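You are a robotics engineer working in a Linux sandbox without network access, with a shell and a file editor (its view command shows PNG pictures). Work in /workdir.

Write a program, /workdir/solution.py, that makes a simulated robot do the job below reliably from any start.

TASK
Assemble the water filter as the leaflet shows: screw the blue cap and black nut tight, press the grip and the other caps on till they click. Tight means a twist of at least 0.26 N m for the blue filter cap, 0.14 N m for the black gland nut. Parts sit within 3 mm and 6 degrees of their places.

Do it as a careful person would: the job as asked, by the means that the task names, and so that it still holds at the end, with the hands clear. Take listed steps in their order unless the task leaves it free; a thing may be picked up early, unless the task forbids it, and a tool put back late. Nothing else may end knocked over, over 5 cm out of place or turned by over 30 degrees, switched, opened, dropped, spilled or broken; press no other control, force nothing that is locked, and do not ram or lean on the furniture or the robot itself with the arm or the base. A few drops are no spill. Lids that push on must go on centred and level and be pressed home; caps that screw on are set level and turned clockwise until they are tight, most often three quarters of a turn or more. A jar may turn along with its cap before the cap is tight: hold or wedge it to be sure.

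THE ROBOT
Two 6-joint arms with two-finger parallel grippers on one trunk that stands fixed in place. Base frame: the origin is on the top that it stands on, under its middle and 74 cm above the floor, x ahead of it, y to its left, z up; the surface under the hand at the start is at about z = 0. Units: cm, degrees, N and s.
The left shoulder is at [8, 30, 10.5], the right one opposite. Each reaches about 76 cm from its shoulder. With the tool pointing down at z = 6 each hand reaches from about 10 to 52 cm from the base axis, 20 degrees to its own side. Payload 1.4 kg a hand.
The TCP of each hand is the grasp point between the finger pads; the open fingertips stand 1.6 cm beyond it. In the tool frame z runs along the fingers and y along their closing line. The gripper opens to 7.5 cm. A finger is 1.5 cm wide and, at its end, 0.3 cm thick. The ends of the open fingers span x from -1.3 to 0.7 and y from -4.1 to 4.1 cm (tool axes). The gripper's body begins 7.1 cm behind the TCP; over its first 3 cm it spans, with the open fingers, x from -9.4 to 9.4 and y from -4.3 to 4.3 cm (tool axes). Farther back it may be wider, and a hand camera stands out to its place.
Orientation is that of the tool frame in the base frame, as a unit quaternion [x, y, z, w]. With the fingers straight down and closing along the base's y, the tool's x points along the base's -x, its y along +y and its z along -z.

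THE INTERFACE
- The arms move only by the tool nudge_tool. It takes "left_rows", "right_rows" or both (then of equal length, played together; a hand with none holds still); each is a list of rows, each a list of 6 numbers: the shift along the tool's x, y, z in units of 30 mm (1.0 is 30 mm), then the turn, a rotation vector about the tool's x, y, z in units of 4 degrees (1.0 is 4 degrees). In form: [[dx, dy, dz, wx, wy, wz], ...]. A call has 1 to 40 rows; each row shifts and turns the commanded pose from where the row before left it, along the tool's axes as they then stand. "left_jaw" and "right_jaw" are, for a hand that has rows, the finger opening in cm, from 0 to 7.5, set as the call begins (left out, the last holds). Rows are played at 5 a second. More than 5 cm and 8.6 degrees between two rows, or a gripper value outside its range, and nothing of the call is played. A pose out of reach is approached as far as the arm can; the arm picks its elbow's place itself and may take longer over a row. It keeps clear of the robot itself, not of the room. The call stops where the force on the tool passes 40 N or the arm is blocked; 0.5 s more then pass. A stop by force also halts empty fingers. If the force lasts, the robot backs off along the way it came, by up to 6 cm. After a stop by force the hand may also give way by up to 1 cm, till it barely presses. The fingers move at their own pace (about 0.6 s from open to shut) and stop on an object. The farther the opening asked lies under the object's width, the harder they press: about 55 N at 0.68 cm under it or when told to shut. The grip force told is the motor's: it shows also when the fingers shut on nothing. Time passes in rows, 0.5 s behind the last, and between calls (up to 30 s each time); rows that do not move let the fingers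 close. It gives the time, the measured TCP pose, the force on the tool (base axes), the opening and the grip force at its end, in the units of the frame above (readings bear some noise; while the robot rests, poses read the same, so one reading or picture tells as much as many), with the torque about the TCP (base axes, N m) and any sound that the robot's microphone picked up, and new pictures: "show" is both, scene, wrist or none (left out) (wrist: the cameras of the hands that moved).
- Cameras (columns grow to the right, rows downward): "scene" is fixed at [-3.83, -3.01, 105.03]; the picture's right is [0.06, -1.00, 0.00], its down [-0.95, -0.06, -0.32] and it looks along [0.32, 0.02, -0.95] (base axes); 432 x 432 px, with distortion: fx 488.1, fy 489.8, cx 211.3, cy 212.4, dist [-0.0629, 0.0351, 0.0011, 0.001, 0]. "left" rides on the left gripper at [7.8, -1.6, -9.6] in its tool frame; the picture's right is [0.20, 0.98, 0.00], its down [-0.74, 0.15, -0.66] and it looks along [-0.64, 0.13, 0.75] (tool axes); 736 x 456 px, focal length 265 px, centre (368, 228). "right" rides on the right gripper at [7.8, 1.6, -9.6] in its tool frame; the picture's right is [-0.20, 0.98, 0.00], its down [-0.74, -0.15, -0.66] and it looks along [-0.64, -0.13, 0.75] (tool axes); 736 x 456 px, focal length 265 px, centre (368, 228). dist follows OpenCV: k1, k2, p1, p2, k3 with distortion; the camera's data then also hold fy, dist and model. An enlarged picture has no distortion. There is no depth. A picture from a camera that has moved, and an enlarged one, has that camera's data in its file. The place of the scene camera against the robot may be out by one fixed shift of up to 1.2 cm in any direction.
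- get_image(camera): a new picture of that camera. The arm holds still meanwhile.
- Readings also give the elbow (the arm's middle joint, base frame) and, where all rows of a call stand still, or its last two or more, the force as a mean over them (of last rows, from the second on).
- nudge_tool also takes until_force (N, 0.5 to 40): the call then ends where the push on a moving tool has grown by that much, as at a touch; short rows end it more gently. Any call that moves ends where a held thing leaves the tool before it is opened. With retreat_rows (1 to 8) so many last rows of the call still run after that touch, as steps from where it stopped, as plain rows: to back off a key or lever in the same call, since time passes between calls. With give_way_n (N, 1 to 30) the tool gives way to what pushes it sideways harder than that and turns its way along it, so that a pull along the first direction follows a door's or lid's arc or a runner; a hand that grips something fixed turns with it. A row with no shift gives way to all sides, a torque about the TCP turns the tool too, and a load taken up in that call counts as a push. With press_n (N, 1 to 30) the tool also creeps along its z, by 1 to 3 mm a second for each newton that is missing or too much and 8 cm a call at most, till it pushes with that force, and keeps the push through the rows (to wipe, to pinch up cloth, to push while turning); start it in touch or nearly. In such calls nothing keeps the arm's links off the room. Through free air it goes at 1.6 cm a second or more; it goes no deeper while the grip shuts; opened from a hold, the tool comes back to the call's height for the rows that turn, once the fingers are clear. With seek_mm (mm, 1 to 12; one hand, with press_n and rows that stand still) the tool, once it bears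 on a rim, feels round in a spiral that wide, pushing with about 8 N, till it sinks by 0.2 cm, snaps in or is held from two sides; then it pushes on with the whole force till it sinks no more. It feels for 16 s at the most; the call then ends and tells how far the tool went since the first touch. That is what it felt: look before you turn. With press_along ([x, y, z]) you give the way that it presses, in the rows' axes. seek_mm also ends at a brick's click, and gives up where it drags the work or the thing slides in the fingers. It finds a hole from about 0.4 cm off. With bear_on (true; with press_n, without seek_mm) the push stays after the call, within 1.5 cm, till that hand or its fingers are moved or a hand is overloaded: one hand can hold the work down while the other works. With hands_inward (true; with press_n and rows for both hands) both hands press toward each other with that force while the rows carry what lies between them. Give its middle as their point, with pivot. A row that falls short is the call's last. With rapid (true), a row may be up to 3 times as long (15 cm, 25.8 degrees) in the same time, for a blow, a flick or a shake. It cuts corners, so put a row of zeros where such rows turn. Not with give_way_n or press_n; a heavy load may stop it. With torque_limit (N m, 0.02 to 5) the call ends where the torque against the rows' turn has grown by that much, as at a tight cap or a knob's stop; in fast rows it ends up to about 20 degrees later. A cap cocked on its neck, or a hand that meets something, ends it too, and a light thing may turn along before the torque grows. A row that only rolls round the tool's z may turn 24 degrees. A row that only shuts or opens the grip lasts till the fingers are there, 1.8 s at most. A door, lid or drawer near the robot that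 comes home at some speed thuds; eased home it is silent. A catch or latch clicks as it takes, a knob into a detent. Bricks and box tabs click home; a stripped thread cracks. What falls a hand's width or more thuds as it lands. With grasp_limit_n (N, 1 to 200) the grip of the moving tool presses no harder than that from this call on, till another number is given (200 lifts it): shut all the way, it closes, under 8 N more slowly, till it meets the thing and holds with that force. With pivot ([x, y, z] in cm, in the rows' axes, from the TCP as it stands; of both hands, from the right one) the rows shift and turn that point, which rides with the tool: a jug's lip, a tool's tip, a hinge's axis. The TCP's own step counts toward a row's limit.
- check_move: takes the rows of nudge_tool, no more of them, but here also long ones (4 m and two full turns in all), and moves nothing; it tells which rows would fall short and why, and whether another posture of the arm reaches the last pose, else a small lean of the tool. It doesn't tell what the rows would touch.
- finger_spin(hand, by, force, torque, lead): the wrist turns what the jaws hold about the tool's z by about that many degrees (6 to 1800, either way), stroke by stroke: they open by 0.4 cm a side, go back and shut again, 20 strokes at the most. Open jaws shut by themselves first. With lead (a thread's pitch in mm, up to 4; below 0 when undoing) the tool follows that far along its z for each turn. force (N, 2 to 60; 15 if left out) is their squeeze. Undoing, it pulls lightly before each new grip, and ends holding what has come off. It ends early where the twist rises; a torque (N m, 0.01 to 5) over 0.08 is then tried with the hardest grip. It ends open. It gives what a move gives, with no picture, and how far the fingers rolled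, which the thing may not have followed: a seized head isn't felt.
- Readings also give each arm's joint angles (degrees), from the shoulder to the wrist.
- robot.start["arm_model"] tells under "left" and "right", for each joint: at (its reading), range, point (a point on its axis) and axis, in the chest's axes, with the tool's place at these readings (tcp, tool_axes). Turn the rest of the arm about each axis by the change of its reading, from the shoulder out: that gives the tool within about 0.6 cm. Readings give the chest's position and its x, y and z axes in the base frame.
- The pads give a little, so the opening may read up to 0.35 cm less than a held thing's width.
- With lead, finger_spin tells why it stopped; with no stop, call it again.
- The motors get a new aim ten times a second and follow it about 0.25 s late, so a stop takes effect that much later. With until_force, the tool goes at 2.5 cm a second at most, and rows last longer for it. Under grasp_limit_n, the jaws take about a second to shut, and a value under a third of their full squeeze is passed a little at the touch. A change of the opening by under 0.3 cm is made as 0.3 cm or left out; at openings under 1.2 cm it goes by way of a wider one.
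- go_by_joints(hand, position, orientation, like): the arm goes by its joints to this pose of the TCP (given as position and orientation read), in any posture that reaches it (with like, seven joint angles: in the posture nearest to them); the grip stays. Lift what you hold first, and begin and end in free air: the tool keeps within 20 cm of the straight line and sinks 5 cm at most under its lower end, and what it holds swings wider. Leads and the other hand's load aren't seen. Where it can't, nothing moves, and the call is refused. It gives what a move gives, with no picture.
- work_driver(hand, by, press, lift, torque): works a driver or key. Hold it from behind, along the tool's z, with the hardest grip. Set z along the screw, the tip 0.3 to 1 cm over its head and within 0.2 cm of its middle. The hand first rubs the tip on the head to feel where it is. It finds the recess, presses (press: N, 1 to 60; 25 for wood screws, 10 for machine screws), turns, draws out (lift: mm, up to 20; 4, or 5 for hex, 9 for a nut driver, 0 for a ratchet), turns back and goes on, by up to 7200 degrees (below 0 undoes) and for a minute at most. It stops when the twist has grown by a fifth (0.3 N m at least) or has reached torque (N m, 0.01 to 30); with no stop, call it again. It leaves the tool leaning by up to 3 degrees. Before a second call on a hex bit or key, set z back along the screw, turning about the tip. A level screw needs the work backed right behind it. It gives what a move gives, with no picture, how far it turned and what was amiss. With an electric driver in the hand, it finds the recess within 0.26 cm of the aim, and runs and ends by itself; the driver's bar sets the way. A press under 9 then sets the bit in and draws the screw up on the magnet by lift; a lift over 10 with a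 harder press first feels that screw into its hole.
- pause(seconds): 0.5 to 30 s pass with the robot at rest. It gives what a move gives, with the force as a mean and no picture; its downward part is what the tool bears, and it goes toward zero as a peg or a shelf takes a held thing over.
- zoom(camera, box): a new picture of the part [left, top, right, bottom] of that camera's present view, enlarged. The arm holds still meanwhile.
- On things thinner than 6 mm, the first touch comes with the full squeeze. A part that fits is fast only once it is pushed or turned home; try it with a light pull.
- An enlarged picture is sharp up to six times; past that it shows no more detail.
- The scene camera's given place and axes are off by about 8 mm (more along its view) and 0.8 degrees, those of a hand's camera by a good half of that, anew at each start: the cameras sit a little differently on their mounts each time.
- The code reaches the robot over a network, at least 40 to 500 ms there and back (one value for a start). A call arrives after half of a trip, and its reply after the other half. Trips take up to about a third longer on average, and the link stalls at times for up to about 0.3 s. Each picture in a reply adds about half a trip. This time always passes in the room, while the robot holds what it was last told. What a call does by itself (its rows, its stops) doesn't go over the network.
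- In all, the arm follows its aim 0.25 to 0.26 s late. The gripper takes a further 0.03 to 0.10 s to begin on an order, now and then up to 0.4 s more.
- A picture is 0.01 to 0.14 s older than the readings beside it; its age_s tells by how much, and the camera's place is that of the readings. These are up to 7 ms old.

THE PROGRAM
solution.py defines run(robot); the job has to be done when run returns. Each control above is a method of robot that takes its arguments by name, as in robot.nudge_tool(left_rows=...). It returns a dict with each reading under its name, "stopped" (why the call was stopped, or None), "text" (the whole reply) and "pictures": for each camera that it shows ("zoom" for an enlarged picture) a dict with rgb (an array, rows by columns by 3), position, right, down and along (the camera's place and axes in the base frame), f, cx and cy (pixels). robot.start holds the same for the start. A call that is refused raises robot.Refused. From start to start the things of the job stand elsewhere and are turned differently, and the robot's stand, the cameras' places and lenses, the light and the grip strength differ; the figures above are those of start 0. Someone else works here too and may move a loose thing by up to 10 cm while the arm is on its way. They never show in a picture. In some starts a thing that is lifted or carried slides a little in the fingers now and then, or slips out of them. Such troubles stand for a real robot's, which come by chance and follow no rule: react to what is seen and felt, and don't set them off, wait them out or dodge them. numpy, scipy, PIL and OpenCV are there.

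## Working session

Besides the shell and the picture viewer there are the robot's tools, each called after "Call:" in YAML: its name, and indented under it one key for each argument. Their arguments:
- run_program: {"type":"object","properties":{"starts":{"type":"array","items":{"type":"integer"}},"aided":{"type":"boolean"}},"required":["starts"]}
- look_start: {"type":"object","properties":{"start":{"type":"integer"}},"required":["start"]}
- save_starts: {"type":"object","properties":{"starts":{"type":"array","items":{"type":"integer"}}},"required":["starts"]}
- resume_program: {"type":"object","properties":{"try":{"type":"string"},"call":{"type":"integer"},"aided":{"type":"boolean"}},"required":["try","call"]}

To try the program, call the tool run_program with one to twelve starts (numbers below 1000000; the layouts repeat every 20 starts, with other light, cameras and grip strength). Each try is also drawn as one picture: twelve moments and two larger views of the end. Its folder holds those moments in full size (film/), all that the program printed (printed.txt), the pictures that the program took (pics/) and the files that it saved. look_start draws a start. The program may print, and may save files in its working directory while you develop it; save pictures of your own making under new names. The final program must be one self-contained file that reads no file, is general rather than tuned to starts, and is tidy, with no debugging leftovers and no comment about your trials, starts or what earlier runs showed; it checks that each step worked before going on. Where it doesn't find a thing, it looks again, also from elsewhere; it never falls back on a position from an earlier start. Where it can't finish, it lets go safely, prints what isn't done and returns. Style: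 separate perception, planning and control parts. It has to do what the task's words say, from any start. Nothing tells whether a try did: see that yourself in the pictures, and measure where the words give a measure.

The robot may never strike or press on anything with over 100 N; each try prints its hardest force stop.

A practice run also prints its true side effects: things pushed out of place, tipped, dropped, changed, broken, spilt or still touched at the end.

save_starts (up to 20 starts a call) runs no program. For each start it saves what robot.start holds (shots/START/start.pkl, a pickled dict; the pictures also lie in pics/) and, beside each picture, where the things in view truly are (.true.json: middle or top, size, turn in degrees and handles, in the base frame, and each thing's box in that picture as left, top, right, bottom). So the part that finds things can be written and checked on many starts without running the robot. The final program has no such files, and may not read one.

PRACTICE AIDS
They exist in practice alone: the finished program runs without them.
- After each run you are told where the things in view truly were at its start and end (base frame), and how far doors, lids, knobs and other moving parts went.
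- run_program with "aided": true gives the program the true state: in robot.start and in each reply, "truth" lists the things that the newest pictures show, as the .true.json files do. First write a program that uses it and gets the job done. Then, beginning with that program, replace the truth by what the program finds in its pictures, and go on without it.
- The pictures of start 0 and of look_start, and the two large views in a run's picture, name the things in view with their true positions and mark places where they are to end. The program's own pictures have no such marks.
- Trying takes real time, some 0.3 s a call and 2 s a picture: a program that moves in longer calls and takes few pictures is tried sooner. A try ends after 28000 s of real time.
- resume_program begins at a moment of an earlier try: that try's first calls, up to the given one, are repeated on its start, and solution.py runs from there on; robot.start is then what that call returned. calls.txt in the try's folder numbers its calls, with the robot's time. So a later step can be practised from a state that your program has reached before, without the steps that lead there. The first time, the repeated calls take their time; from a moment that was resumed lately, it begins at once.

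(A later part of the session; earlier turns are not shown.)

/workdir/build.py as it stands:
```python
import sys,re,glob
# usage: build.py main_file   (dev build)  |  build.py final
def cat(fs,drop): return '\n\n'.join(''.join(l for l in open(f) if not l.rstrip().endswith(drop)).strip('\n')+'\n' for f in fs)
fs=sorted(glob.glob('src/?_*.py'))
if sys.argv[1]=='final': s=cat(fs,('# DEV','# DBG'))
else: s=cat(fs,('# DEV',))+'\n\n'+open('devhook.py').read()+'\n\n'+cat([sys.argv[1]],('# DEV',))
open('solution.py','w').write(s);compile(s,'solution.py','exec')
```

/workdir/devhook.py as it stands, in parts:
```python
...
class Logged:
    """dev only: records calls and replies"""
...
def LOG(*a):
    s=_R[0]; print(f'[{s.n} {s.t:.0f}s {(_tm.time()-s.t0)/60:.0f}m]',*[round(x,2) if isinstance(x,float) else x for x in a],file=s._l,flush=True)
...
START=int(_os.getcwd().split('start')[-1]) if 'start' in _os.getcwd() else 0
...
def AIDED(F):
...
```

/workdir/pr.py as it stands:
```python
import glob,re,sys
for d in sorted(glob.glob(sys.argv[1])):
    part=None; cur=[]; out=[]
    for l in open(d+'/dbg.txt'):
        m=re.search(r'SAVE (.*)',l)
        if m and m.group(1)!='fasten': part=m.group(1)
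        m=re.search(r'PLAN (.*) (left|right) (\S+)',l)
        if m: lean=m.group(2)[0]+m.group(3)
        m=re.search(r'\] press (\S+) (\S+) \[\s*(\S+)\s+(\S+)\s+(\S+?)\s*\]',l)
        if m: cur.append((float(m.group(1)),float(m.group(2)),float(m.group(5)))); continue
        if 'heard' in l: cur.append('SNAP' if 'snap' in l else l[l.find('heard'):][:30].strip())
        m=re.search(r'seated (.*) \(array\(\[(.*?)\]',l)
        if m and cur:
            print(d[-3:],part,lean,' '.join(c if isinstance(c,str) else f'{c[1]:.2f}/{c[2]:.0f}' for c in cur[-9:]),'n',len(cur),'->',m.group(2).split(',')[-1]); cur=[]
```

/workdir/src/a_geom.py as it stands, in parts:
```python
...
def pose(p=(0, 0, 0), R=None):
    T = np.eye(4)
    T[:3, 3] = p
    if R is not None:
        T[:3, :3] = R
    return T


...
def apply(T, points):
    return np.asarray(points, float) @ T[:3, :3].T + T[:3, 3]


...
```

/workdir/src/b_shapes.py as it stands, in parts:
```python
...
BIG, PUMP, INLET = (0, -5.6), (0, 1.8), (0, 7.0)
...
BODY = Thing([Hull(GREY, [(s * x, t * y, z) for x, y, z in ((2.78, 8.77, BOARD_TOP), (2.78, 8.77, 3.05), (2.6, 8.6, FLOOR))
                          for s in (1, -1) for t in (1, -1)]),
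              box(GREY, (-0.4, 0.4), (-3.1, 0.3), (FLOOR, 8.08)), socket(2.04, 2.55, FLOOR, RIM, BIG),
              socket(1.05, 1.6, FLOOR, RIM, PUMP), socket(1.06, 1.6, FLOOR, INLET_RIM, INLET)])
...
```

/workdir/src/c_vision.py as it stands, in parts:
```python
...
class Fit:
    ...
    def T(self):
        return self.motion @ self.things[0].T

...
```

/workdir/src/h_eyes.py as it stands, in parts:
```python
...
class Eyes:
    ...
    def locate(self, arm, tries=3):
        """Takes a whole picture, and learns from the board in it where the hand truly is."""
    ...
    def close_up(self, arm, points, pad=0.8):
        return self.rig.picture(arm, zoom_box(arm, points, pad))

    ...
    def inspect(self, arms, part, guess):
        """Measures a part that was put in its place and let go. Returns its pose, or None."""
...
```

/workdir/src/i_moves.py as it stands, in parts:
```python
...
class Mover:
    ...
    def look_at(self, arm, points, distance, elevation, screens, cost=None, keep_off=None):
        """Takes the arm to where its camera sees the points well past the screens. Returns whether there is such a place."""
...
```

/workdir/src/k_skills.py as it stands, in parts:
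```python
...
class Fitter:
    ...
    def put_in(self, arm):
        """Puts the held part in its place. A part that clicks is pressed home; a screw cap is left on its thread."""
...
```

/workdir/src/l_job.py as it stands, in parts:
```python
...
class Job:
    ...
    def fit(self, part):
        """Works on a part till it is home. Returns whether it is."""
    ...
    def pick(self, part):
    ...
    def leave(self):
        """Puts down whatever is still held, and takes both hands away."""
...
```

Call:
run_program:
  starts: [400,401,403,405,406,407,410,415,416,417,426,435]

```text
start 400: the program ran to its end; ended at 948 s after 580 calls; force stops 0; side effects: none; picture: runs/025_start400/film.png
truly, at the start (base frame, cm): cream ceramic cartridge middle [49.4, -0.1, 4.6], turned -33.0 degrees; black carbon core middle [42.8, -32.0, 6.4], turned -90.0 degrees; red gasket middle [30.8, -23.0, 2.6], turned -90.0 degrees; mesh strainer middle [22.3, 26.1, 1.9], turned 99.0 degrees; steel valve ball middle [29.8, 10.0, 3.1], turned -90.0 degrees; pump piston middle [42.8, 11.0, 7.1], turned -90.0 degrees; blue filter cap middle [22.6, -22.1, 3.1], turned -160.0 degrees; orange dust cap middle [52.7, -30.5, 1.0], turned 100.0 degrees; yellow inlet cap middle [40.1, 34.0, 3.6], turned -39.0 degrees; black gland nut middle [50.8, 31.3, 0.9], turned -83.0 degrees; red palm grip middle [48.6, 20.2, 2.0], turned -18.0 degrees; filter pump body middle [33.8, -6.0, 6.3], turned -90.0 degrees; water filter board middle [36.8, -6.0, 1.8], turned -90.0 degrees; water filter leaflet middle [63.6, -6.2, 13.3], turned -89.0 degrees
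truly, at the end (base frame, cm): pump piston middle [33.8, -4.2, 10.4], turned 142.0 degrees; blue filter cap middle [33.8, -11.6, 13.1], turned -121.0 degrees; orange dust cap middle [33.8, -11.6, 15.7], turned 180.0 degrees; yellow inlet cap middle [33.8, 1.0, 7.4], turned 172.0 degrees; black gland nut middle [33.8, -4.2, 10.9], turned -144.0 degrees; red palm grip middle [33.8, -4.1, 16.0], turned -89.0 degrees; filter pump body middle [33.8, -6.0, 6.3], turned -90.0 degrees; water filter board middle [36.8, -6.0, 1.8], turned -90.0 degrees; water filter leaflet middle [63.6, -6.2, 13.3], turned -89.0 degrees
gasket: the gasket doesn't sit in its place
gasket: the gasket doesn't sit in its place
The water filter is assembled.

start 401: the program ran to its end; ended at 1037 s after 541 calls; force stops 0; side effects: none; picture: runs/025_start401/film.png
truly, at the start (base frame, cm): cream ceramic cartridge middle [38.4, -14.5, 6.1], turned -30.0 degrees; black carbon core middle [42.8, -27.0, 6.4], turned -90.0 degrees; red gasket middle [30.8, -18.0, 2.6], turned -90.0 degrees; mesh strainer middle [23.0, 13.2, 1.9], turned 7.0 degrees; pump piston middle [42.8, 16.0, 7.1], turned -90.0 degrees; blue filter cap middle [20.8, -18.7, 3.1], turned 159.0 degrees; orange dust cap middle [46.8, -32.9, 2.5], turned 134.0 degrees; yellow inlet cap middle [28.6, 35.2, 3.6], turned 121.0 degrees; black gland nut middle [27.0, 27.8, 2.4], turned 47.0 degrees; red palm grip middle [46.2, 23.9, 2.7], turned -68.0 degrees; filter pump body middle [33.8, -1.0, 6.3], turned -90.0 degrees; water filter leaflet middle [60.6, -7.3, 13.3], turned -87.0 degrees; water filter board middle [36.8, -1.0, 1.8], turned -90.0 degrees; green hiking shorts middle [22.9,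 -69.3, 3.3], its own corners (two of the hem, then the upper outer ends) [[18.1, -68.3, 0.1], [18.7, -80.0, 0.1], [29.6, -81.4, 0.5], [32.2, -66.5, 0.3]], the middle of its top edge [25.0, -76.9, 0.1], 19% lying open
truly, at the end (base frame, cm): pump piston middle [33.8, 0.8, 10.4], turned 171.0 degrees; blue filter cap middle [33.8, -6.5, 13.1], turned 112.0 degrees; orange dust cap middle [33.8, -6.5, 15.7], turned 123.0 degrees; yellow inlet cap middle [33.8, 6.1, 7.4], turned 100.0 degrees; black gland nut middle [33.8, 0.9, 10.9], turned 96.0 degrees; red palm grip middle [33.8, 0.8, 16.0], turned -78.0 degrees; filter pump body middle [33.8, -0.9, 6.3], turned -90.0 degrees; water filter board middle [36.8, -1.0, 1.8], turned -90.0 degrees; water filter leaflet middle [60.6, -7.3, 13.3], turned -87.0 degrees
gasket: the gasket doesn't sit in its place
gasket: the gasket doesn't sit in its place
blue cap: the blue cap isn't seen where it was
The water filter is assembled.

start 403: the program ran to its end; ended at 1150 s after 626 calls; force stops 0; side effects: none; picture: runs/025_start403/film.png
truly, at the start (base frame, cm): cream ceramic cartridge middle [51.4, -12.5, 4.3], turned 97.0 degrees; black carbon core middle [42.8, -27.0, 6.4], turned -90.0 degrees; red gasket middle [30.8, -18.0, 2.6], turned -90.0 degrees; mesh strainer middle [35.4, 32.7, 3.4], turned 48.0 degrees; steel valve ball middle [29.8, 15.0, 3.1], turned -90.0 degrees; pump piston middle [42.8, 16.0, 7.1], turned -90.0 degrees; blue filter cap middle [24.0, -29.9, 3.9], turned -35.0 degrees; orange dust cap middle [42.8, -39.8, 2.5], turned -22.0 degrees; yellow inlet cap middle [49.4, 32.8, 2.7], turned 64.0 degrees; black gland nut middle [23.4, 17.6, 0.9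], turned 84.0 degrees; red palm grip middle [24.2, 29.7, 1.2], turned 88.0 degrees; filter pump body middle [33.8, -1.0, 6.3], turned -90.0 degrees; water filter board middle [36.8, -1.0, 1.8], turned -90.0 degrees; water filter leaflet middle [63.5, 0.3, 13.3], turned -93.0 degrees; green hiking shorts middle [22.9, -69.3, 3.3], its own corners (two of the hem, then the upper outer ends) [[18.1, -68.3, 0.1], [18.7, -80.0, 0.1], [29.6, -81.4, 0.5], [32.2, -66.5, 0.3]], the middle of its top edge [25.0, -76.9, 0.1], 19% lying open
truly, at the end (base frame, cm): pump piston middle [33.9, 0.8, 10.4], turned -175.0 degrees; blue filter cap middle [33.8, -6.6, 13.1], turned -94.0 degrees; orange dust cap middle [33.8, -6.6, 15.7], turned -12.0 degrees; yellow inlet cap middle [33.9, 6.0, 7.4], turned 20.0 degrees; black gland nut middle [33.8, 0.8, 10.9], turned 34.0 degrees; red palm grip middle [33.9, 0.8, 16.0], turned -72.0 degrees; filter pump body middle [33.8, -1.0, 6.3], turned -90.0 degrees; water filter board middle [36.8, -1.0, 1.8], turned -90.0 degrees; water filter leaflet middle [63.6, 0.3, 13.3], turned -93.0 degrees
gasket: the gasket doesn't sit in its place
gasket: the gasket doesn't sit in its place
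orange cap: the orange cap isn't seen where it was
The water filter is assembled.

start 405: the program ran to its end; ended at 996 s after 540 calls; force stops 0; side effects: none; picture: runs/025_start405/film.png
truly, at the start (base frame, cm): cream ceramic cartridge middle [46.4, -7.2, 6.1], turned 119.0 degrees; black carbon core middle [42.8, -42.0, 6.4], turned -90.0 degrees; red gasket middle [30.8, -33.0, 2.6], turned -90.0 degrees; mesh strainer middle [29.7, -3.4, 3.4], turned -162.0 degrees; steel valve ball middle [29.8, 0.0, 3.1], turned -90.0 degrees; pump piston middle [42.8, 1.0, 7.1], turned -90.0 degrees; blue filter cap middle [22.4, -22.2, 3.1], turned 30.0 degrees; orange dust cap middle [32.2, -57.2, 2.5], turned -136.0 degrees; yellow inlet cap middle [22.7, 1.7, 2.1], turned -17.0 degrees; black gland nut middle [46.4, 24.6, 2.4], turned -7.0 degrees; red palm grip middle [52.4, 10.4, 1.2], turned 160.0 degrees; filter pump body middle [33.8, -16.0, 6.3], turned -90.0 degrees; water filter board middle [36.8, -16.0, 1.8], turned -90.0 degrees; water filter leaflet middle [63.9, -15.8, 13.3], turned -93.0 degrees
truly, at the end (base frame, cm): pump piston middle [33.9, -14.3, 10.4], turned 150.0 degrees; blue filter cap middle [33.8, -21.6, 13.1], turned 81.0 degrees; orange dust cap middle [33.8, -21.6, 15.7], turned -66.0 degrees; yellow inlet cap middle [33.9, -9.0, 7.4], turned -108.0 degrees; black gland nut middle [33.8, -14.2, 10.9], turned -35.0 degrees; red palm grip middle [33.9, -14.2, 16.0], turned 170.0 degrees; filter pump body middle [33.8, -16.0, 6.3], turned -90.0 degrees; water filter board middle [36.8, -16.0, 1.8], turned -90.0 degrees; water filter leaflet middle [63.9, -15.8, 13.3], turned -93.0 degrees
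The water filter is assembled.

start 406: the program ran to its end; ended at 919 s after 583 calls; force stops 0; side effects: none; picture: runs/025_start406/film.png
truly, at the start (base frame, cm): cream ceramic cartridge middle [50.2, -6.5, 4.6], turned 47.0 degrees; black carbon core middle [42.8, -37.0, 6.4], turned -90.0 degrees; red gasket middle [30.8, -28.0, 2.6], turned -90.0 degrees; mesh strainer middle [30.5, 30.4, 3.4], turned -125.0 degrees; steel valve ball middle [29.8, 5.0, 3.1], turned -90.0 degrees; pump piston middle [42.8, 6.0, 7.1], turned -90.0 degrees; blue filter cap middle [21.2, -22.2, 3.1], turned 114.0 degrees; orange dust cap middle [48.4, -44.6, 1.0], turned 77.0 degrees; yellow inlet cap middle [51.8, 17.7, 2.1], turned 53.0 degrees; black gland nut middle [24.9, 2.4, 1.7], turned -170.0 degrees; red palm grip middle [41.5, 28.9, 2.7], turned 138.0 degrees; filter pump body middle [33.8, -11.0, 6.3], turned -90.0 degrees; water filter board middle [36.8, -11.0, 1.8], turned -90.0 degrees; water filter leaflet middle [64.3, -11.0, 13.3], turned -90.0 degrees
truly, at the end (base frame, cm): pump piston middle [33.8, -9.3, 10.4], turned 155.0 degrees; blue filter cap middle [33.8, -16.6, 13.1], turned -15.0 degrees; orange dust cap middle [33.8, -16.6, 15.7], turned 101.0 degrees; yellow inlet cap middle [33.8, -4.0, 7.4], turned -37.0 degrees; black gland nut middle [33.8, -9.2, 10.9], turned 62.0 degrees; red palm grip middle [33.9, -9.3, 16.0], turned 28.0 degrees; filter pump body middle [33.8, -11.0, 6.3], turned -90.0 degrees; water filter board middle [36.8, -11.0, 1.8], turned -90.0 degrees; water filter leaflet middle [64.3, -11.0, 13.3], turned -90.0 degrees
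gasket: the gasket doesn't sit in its place
gasket: the gasket doesn't sit in its place
The water filter is assembled.

start 407: the program ran to its end; ended at 950 s after 571 calls; force stops 0; side effects: none; picture: runs/025_start407/film.png
truly, at the start (base frame, cm): cream ceramic cartridge middle [42.5, 0.6, 6.1], turned 24.0 degrees; black carbon core middle [42.8, -27.0, 6.4], turned -90.0 degrees; red gasket middle [30.8, -18.0, 2.6], turned -90.0 degrees; mesh strainer middle [38.8, 42.2, 3.4], turned -23.0 degrees; steel valve ball middle [29.8, 15.0, 3.1], turned -90.0 degrees; pump piston middle [42.8, 16.0, 7.1], turned -90.0 degrees; blue filter cap middle [20.5, -21.8, 3.1], turned -9.0 degrees; orange dust cap middle [48.3, -29.2, 1.0], turned 178.0 degrees; yellow inlet cap middle [53.6, 34.6, 1.6], turned -85.0 degrees; black gland nut middle [31.8, 37.6, 2.4], turned 30.0 degrees; red palm grip middle [45.2, 41.4, 2.7], turned 136.0 degrees; filter pump body middle [33.8, -1.0, 6.3], turned -90.0 degrees; water filter board middle [36.8, -1.0, 1.8], turned -90.0 degrees; water filter leaflet middle [58.5, 1.5, 13.3], turned -90.0 degrees; green hiking shorts middle [22.9, -69.3, 3.3], its own corners (two of the hem, then the upper outer ends) [[18.1, -68.3, 0.1], [18.7, -80.0, 0.1], [29.6, -81.4, 0.5], [32.2, -66.5, 0.3]], the middle of its top edge [25.0, -76.9, 0.1], 19% lying open
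truly, at the end (base frame, cm): pump piston middle [33.8, 0.8, 10.4], turned 147.0 degrees; blue filter cap middle [33.8, -6.6, 13.1], turned -127.0 degrees; orange dust cap middle [33.8, -6.6, 15.7], turned -152.0 degrees; yellow inlet cap middle [33.8, 6.0, 7.4], turned 162.0 degrees; black gland nut middle [33.8, 0.8, 10.9], turned -41.0 degrees; red palm grip middle [33.8, 0.8, 16.0], turned 116.0 degrees; filter pump body middle [33.8, -1.0, 6.3], turned -90.0 degrees; water filter board middle [36.8, -1.0, 1.8], turned -90.0 degrees; water filter leaflet middle [58.5, 1.5, 13.3], turned -90.0 degrees
black nut: the black nut isn't seen where it was
The water filter is assembled.

start 410: the program ran to its end; ended at 892 s after 558 calls; force stops 0; side effects: none; picture: runs/025_start410/film.png
truly, at the start (base frame, cm): cream ceramic cartridge middle [40.6, -10.3, 6.1], turned 2.0 degrees; black carbon core middle [37.8, -37.0, 6.4], turned -90.0 degrees; red gasket middle [25.8, -28.0, 2.6], turned -90.0 degrees; mesh strainer middle [29.3, 13.3, 3.4], turned -90.0 degrees; pump piston middle [37.8, 6.0, 7.1], turned -90.0 degrees; blue filter cap middle [18.5, -36.6, 3.8], turned -167.0 degrees; orange dust cap middle [47.3, -41.0, 1.0], turned -70.0 degrees; yellow inlet cap middle [22.3, 18.9, 3.6], turned -86.0 degrees; black gland nut middle [39.6, 32.2, 2.4], turned 68.0 degrees; red palm grip middle [41.4, 11.8, 2.7], turned -108.0 degrees; filter pump body middle [28.8, -11.0, 6.3], turned -90.0 degrees; water filter board middle [31.8, -11.0, 1.8], turned -90.0 degrees; water filter leaflet middle [55.7, -9.8, 13.3], turned -91.0 degrees
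truly, at the end (base frame, cm): pump piston middle [28.9, -9.1, 10.4], turned 142.0 degrees; blue filter cap middle [28.8, -16.5, 13.1], turned -178.0 degrees; orange dust cap middle [28.8, -16.5, 15.7], turned 156.0 degrees; black gland nut middle [28.8, -9.1, 10.9], turned -83.0 degrees; red palm grip middle [28.9, -9.1, 16.0], turned -132.0 degrees; filter pump body middle [28.8, -10.9, 6.3], turned -90.0 degrees; water filter board middle [31.8, -11.0, 1.8], turned -90.0 degrees; water filter leaflet middle [55.7, -9.8, 13.3], turned -91.0 degrees
truly, parts that move: door lever turns from 0 (shut) to 40 (open) degrees: -0 at the start, -0 to -0 on the way, -0 at the end
gasket: the gasket doesn't sit in its place
gasket: the gasket doesn't sit in its place
The water filter is assembled.

start 415: the program ran to its end; ended at 981 s after 536 calls; force stops 0; side effects: none; picture: runs/025_start415/film.png
truly, at the start (base frame, cm): cream ceramic cartridge middle [40.3, -24.3, 6.1], turned -73.0 degrees; black carbon core middle [42.8, -37.0, 6.4], turned -90.0 degrees; red gasket middle [30.8, -28.0, 2.6], turned -90.0 degrees; mesh strainer middle [28.7, 31.3, 3.4], turned -120.0 degrees; pump piston middle [42.8, 6.0, 7.1], turned -90.0 degrees; blue filter cap middle [16.5, -41.9, 2.7], turned 48.0 degrees; orange dust cap middle [34.6, -35.1, 2.5], turned -101.0 degrees; yellow inlet cap middle [34.1, 27.2, 3.6], turned -26.0 degrees; black gland nut middle [52.3, 13.9, 0.9], turned -23.0 degrees; red palm grip middle [44.2, 31.3, 2.7], turned -148.0 degrees; filter pump body middle [33.8, -11.0, 6.3], turned -90.0 degrees; water filter board middle [36.8, -11.0, 1.8], turned -90.0 degrees; water filter leaflet middle [62.7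, -12.6, 13.3], turned -85.0 degrees
truly, at the end (base frame, cm): pump piston middle [33.9, -9.2, 10.4], turned 143.0 degrees; blue filter cap middle [33.8, -16.6, 13.1], turned 172.0 degrees; orange dust cap middle [33.8, -16.6, 15.7], turned -21.0 degrees; yellow inlet cap middle [33.8, -4.0, 7.4], turned -107.0 degrees; black gland nut middle [33.8, -9.2, 10.9], turned -23.0 degrees; red palm grip middle [33.9, -9.2, 16.0], turned 62.0 degrees; filter pump body middle [33.8, -11.0, 6.3], turned -90.0 degrees; water filter board middle [36.8, -11.0, 1.8], turned -90.0 degrees; water filter leaflet middle [62.7, -12.6, 13.3], turned -85.0 degrees
The water filter is assembled.

start 416: the program ran to its end; ended at 1018 s after 529 calls; force stops 0; side effects: none; picture: runs/025_start416/film.png
truly, at the start (base frame, cm): cream ceramic cartridge middle [38.4, -26.6, 6.1], turned 177.0 degrees; black carbon core middle [42.8, -37.0, 6.4], turned -90.0 degrees; red gasket middle [30.8, -28.0, 2.6], turned -90.0 degrees; mesh strainer middle [41.2, 29.3, 3.4], turned 41.0 degrees; pump piston middle [42.8, 6.0, 7.1], turned -90.0 degrees; blue filter cap middle [27.8, -36.2, 4.6], turned -90.0 degrees; orange dust cap middle [29.7, -51.3, 2.5], turned 57.0 degrees; yellow inlet cap middle [49.3, 12.0, 2.1], turned -162.0 degrees; black gland nut middle [24.8, 5.3, 1.7], turned 17.0 degrees; filter pump body middle [33.8, -11.0, 6.3], turned -90.0 degrees; water filter board middle [36.8, -11.0, 1.8], turned -90.0 degrees; water filter leaflet middle [63.0, -14.0, 13.3], turned -87.0 degrees
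truly, at the end (base frame, cm): pump piston middle [33.8, -9.1, 10.4], turned 171.0 degrees; blue filter cap middle [33.8, -16.6, 13.1], turned -65.0 degrees; orange dust cap middle [33.8, -16.6, 15.7], turned 146.0 degrees; yellow inlet cap middle [33.8, -4.0, 7.4], turned 128.0 degrees; black gland nut middle [33.8, -9.2, 10.9], turned -110.0 degrees; red palm grip middle [33.9, -9.1, 16.0], turned 64.0 degrees; filter pump body middle [33.8, -11.0, 6.3], turned -90.0 degrees; water filter board middle [36.8, -11.0, 1.8], turned -90.0 degrees; water filter leaflet middle [63.0, -14.0, 13.3], turned -87.0 degrees
gasket: the gasket doesn't sit in its place
gasket: the gasket doesn't sit in its place
The water filter is assembled.

start 417: the program ran to its end; ended at 921 s after 538 calls; force stops 0; side effects: none; picture: runs/025_start417/film.png
truly, at the start (base frame, cm): cream ceramic cartridge middle [50.7, -16.2, 4.6], turned -132.0 degrees; black carbon core middle [42.8, -37.0, 6.4], turned -90.0 degrees; red gasket middle [30.8, -28.0, 2.6], turned -90.0 degrees; mesh strainer middle [50.7, 25.6, 1.9], turned -11.0 degrees; steel valve ball middle [29.8, 5.0, 3.1], turned -90.0 degrees; pump piston middle [42.8, 6.0, 7.1], turned -90.0 degrees; blue filter cap middle [24.4, -39.5, 4.0], turned 86.0 degrees; orange dust cap middle [25.0, -45.6, 1.0], turned 14.0 degrees; yellow inlet cap middle [22.0, 11.5, 2.1], turned 54.0 degrees; black gland nut middle [32.3, 20.7, 2.4], turned 108.0 degrees; red palm grip middle [43.7, 32.3, 2.7], turned 25.0 degrees; green hiking shorts middle [22.9, -79.3, 3.3], its own corners (two of the hem, then the upper outer ends) [[18.1, -78.3, 0.1], [18.7, -90.0, 0.1], [29.6, -91.4, 0.5], [32.2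, -76.5, 0.3]], the middle of its top edge [25.0, -86.9, 0.1], 19% lying open; filter pump body middle [33.8, -11.0, 6.3], turned -90.0 degrees; water filter board middle [36.8, -11.0, 1.8], turned -90.0 degrees
truly, at the end (base frame, cm): pump piston middle [33.8, -9.2, 10.4], turned 148.0 degrees; blue filter cap middle [33.9, -16.6, 13.1], turned -146.0 degrees; orange dust cap middle [33.9, -16.6, 15.7], turned 13.0 degrees; yellow inlet cap middle [33.9, -4.0, 7.4], turned 124.0 degrees; black gland nut middle [33.9, -9.2, 10.9], turned -13.0 degrees; red palm grip middle [33.8, -9.2, 16.0], turned -106.0 degrees; filter pump body middle [33.9, -11.0, 6.3], turned -90.0 degrees; water filter board middle [36.8, -11.0, 1.8], turned -90.0 degrees; water filter leaflet middle [61.5, -16.6, 13.3], turned -89.0 degrees
gasket: the gasket doesn't sit in its place
gasket: the gasket doesn't sit in its place
The water filter is assembled.

start 426: the program ran to its end; ended at 1011 s after 558 calls; force stops 0; side effects: none; picture: runs/025_start426/film.png
truly, at the start (base frame, cm): cream ceramic cartridge middle [50.2, -6.5, 4.6], turned 47.0 degrees; black carbon core middle [42.8, -37.0, 6.4], turned -90.0 degrees; red gasket middle [30.8, -28.0, 2.6], turned -90.0 degrees; mesh strainer middle [30.5, 30.4, 3.4], turned -125.0 degrees; steel valve ball middle [29.8, 5.0, 3.1], turned -90.0 degrees; pump piston middle [42.8, 6.0, 7.1], turned -90.0 degrees; blue filter cap middle [21.2, -22.2, 3.1], turned 114.0 degrees; orange dust cap middle [48.4, -44.6, 1.0], turned 77.0 degrees; yellow inlet cap middle [51.8, 17.7, 2.1], turned 53.0 degrees; black gland nut middle [24.9, 2.4, 1.7], turned -170.0 degrees; red palm grip middle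 [41.5, 28.9, 2.7], turned 138.0 degrees; filter pump body middle [33.8, -11.0, 6.3], turned -90.0 degrees; water filter board middle [36.8, -11.0, 1.8], turned -90.0 degrees; water filter leaflet middle [64.3, -11.0, 13.3], turned -90.0 degrees
truly, at the end (base frame, cm): pump piston middle [33.8, -9.3, 10.4], turned -171.0 degrees; blue filter cap middle [33.8, -16.6, 13.1], turned 45.0 degrees; orange dust cap middle [33.8, -16.6, 15.7], turned 108.0 degrees; yellow inlet cap middle [33.8, -4.0, 7.4], turned -47.0 degrees; black gland nut middle [33.8, -9.2, 10.9], turned 63.0 degrees; red palm grip middle [33.7, -9.3, 16.0], turned 75.0 degrees; filter pump body middle [33.8, -11.0, 6.3], turned -90.0 degrees; water filter board middle [36.8, -11.0, 1.8], turned -90.0 degrees; water filter leaflet middle [64.3, -11.0, 13.3], turned -90.0 degrees
orange cap: the orange cap isn't seen where it was
The water filter is assembled.

start 435: the program ran to its end; ended at 918 s after 572 calls; force stops 0; side effects: none; picture: runs/025_start435/film.png
truly, at the start (base frame, cm): cream ceramic cartridge middle [40.3, -24.3, 6.1], turned -73.0 degrees; black carbon core middle [42.8, -37.0, 6.4], turned -90.0 degrees; red gasket middle [30.8, -28.0, 2.6], turned -90.0 degrees; mesh strainer middle [28.7, 31.3, 3.4], turned -120.0 degrees; pump piston middle [42.8, 6.0, 7.1], turned -90.0 degrees; blue filter cap middle [16.5, -41.9, 2.7], turned 48.0 degrees; orange dust cap middle [34.6, -35.1, 2.5], turned -101.0 degrees; yellow inlet cap middle [34.1, 27.2, 3.6], turned -26.0 degrees; black gland nut middle [52.3, 13.9, 0.9], turned -23.0 degrees; red palm grip middle [44.2, 31.3, 2.7], turned -148.0 degrees; filter pump body middle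 [33.8, -11.0, 6.3], turned -90.0 degrees; water filter board middle [36.8, -11.0, 1.8], turned -90.0 degrees; water filter leaflet middle [62.7, -12.6, 13.3], turned -85.0 degrees
truly, at the end (base frame, cm): pump piston middle [33.9, -9.3, 10.4], turned -160.0 degrees; blue filter cap middle [33.8, -16.7, 13.1], turned 161.0 degrees; orange dust cap middle [33.8, -16.7, 15.7], turned -172.0 degrees; yellow inlet cap middle [33.9, -4.1, 7.4], turned -21.0 degrees; black gland nut middle [33.8, -9.3, 10.9], turned -13.0 degrees; red palm grip middle [33.9, -9.3, 16.0], turned 61.0 degrees; filter pump body middle [33.8, -11.1, 6.3], turned -90.0 degrees; water filter board middle [36.8, -11.0, 1.8], turned -90.0 degrees; water filter leaflet middle [62.7, -12.6, 13.3], turned -85.0 degrees
gasket: the gasket doesn't sit in its place
gasket: the gasket doesn't sit in its place
yellow cap: the yellow cap isn't seen where it was
The water filter is assembled.
```

```bash
cd /workdir; grep -c BUG runs/025_*/dbg.txt | tr '\n' ' '; python pr.py 'runs/025_*' | grep -v "gasket\|n [345] " | cut -c1-200; for s in runs/025_*; do echo ${s: -3} $(grep "\] stroke " $s/dbg.txt | awk '$7>0.1{print $6"/"$7}' | tr '\n' ' ') '|' $(awk '/SAVE valve/,/SAVE piston/' $s/dbg.txt | grep "gripped\|settle" | tail -1 | cut -d']' -f2-4); done; grep -h " ! " runs/025_*/dbg.txt | grep -v "snap\|torque grew" | cut -c1-220 | head
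```

```text
runs/025_start400/dbg.txt:0 runs/025_start401/dbg.txt:0 runs/025_start403/dbg.txt:0 runs/025_start405/dbg.txt:0 runs/025_start406/dbg.txt:0 runs/025_start407/dbg.txt:0 runs/025_start410/dbg.txt:0 runs/025_start415/dbg.txt:0 runs/025_start416/dbg.txt:0 runs/025_start417/dbg.txt:0 runs/025_start426/dbg.txt:0 runs/025_start435/dbg.txt:0 400 yellow cap l15.0 SNAP 0.12/6 n 2 ->   5.35
400 red grip l45.0 0.09/2 0.15/7 0.24/11 0.31/12 0.36/14 SNAP 0.53/17 n 7 ->  14.81
405 red grip l35.0 0.03/5 0.14/6 0.22/8 0.31/9 0.39/12 0.47/14 SNAP 0.58/16 n 8 ->  14.81
406 red grip l40.0 0.04/5 0.12/8 0.19/10 0.25/12 0.36/14 SNAP 0.49/17 n 7 ->  14.84
407 red grip l20.0 0.03/3 0.18/10 0.25/13 0.30/14 SNAP 0.43/17 n 6 ->  14.85
415 red grip l40.0 0.03/0 0.14/6 0.19/10 0.25/11 0.34/9 0.45/15 SNAP 0.58/18 n 8 ->  14.86
417 red grip l40.0 0.05/4 0.15/8 0.21/10 0.27/12 0.34/12 0.46/15 SNAP 0.57/18 n 8 ->  14.84
426 red grip l40.0 0.13/1 0.20/5 0.28/8 0.34/10 0.47/13 0.52/14 0.62/17 SNAP 0.75/18 n 9 ->  14.86
435 red grip l40.0 0.02/4 0.10/8 0.17/8 0.24/12 0.30/12 0.36/15 SNAP 0.52/16 n 8 ->  14.84
400 1089.64/0.74 1094.57/0.46 | settle [ 0.01 0.08 -0.16] [ 0.18 -0.12 -0. ] [-1.9 2.1 -2.2
401 1085.58/0.59 1080.06/0.53 | settle [ 0.01 -0.07 0.01] [-0.56 -0.01 0.28] [ 0.5 -0.7 1.7
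403 1088.68/0.73 1079.7/0.49 | settle [ 0.01 -0.07 0.07] [-0.19 -0. 0.05] [ 2.3 -1.9 1.6
405 1087.93/0.69 1079.6/0.29 1081.39/0.7 | settle [0.02 0.02 0.06] [-0.06 -0.15 0.13] [-3. -0.5 -1.1
406 1087.3/0.68 1080.26/0.55 | settle [ 0.05 0.02 -0.07] [ 0.14 0.04 -0.2 ] [-2.9 -1.6 -1.9
407 1085.35/0.61 1079.73/0.56 | settle [-0.02 0.03 -0.04] [-0.05 -0.01 0.18] [ 3.2 -3.9 2.1
410 1088.19/0.67 1078.36/0.53 | settle [ 0.09 0.03 -0.01] [ 0. -0.27 -0.32] [-1.1 -0.8 -2.
415 1088.34/0.58 1080.26/0.59 | settle [-0.04 0.06 -0.03] [-0.32 -0.13 0.07] [-0.9 -1. 0.9
416 1086.9/0.66 1095.69/0.59 | settle [ 0.08 -0. -0.02] [0.09 0. 0.03] [-1.4 -0.6 -1.5
417 1087.6/0.59 1078.91/0.7 | settle [ 0.04 -0.07 -0.03] [-0.18 -0.11 -0.38] [-0.1 0.5 1.7
426 1088.93/0.64 1080.69/0.57 | settle [-0.01 0.06 -0.08] [ 0.21 -0.33 -0.24] [2.2 2. 1.5
435 1102.45/0.61 1079.97/0.59 | settle [ 0.09 -0.03 0.02] [ 0.08 -0.08 -0.08] [2.7 1.4 0.9
```

View /workdir/runs/025_start410/film.png

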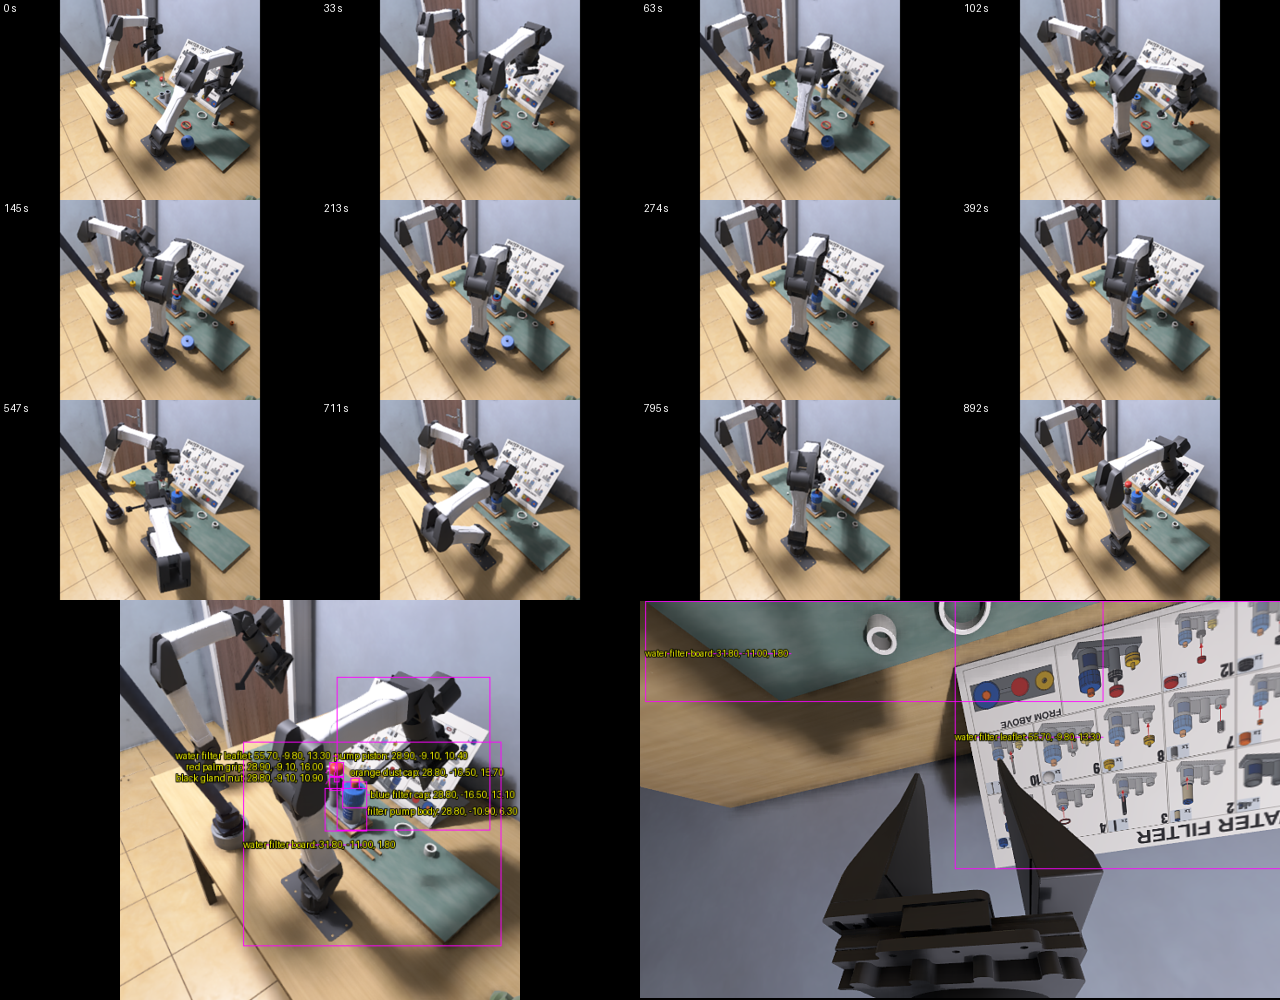

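```bash
cd /workdir && cat > m6.py <<'EOF'
def run(robot):
    F=Job(Logged(robot)); Logged.most=260; AIDED(F); P={p.name:p for p in F.bench.parts}; ball=P['valve ball']
    def peep(tag,arms):
        for arm in arms:
            pts=apply(pose((*PUMP,ball.seat)),ball.corners); pts=pts[abs(pts[:,2]-4.0)<.3]
            if F.mover.look_at(arm,pts,(22,32),(86.5,90),[BODY]):
                F.eyes.locate(arm)
                v=F.eyes.close_up(arm,np.array([(*PUMP,4.0),(*PUMP,11)]),1.8)
                LOG('peep',tag,arm.side,v.eye)
                _pk.dump((tag,arm.side,v.rgb,v.f,v.centre,v.T,v.gains),open(f'peep_{tag}.pkl','wb'))
                return arm
            LOG('no view',arm.side)
    peep('empty',F.arms)
    if START%4==3:
        p=P['piston']; F.pick(p); F.pick(p) if all(a.held is None for a in F.arms) else None
        arm=F.last_arm; w=F.fitter.put_in(arm)
        for z in (4.8,3.3): T=F.eyes.inspect([arm]+w,p,pose((*PUMP,z))); LOG('piston',None if T is None else T[:3,3])
        F.leave(); return
    F.fit(ball); peep('ball',F.arms); LOG('END')
EOF
python build.py m6.py
```

```text
(no output)
```

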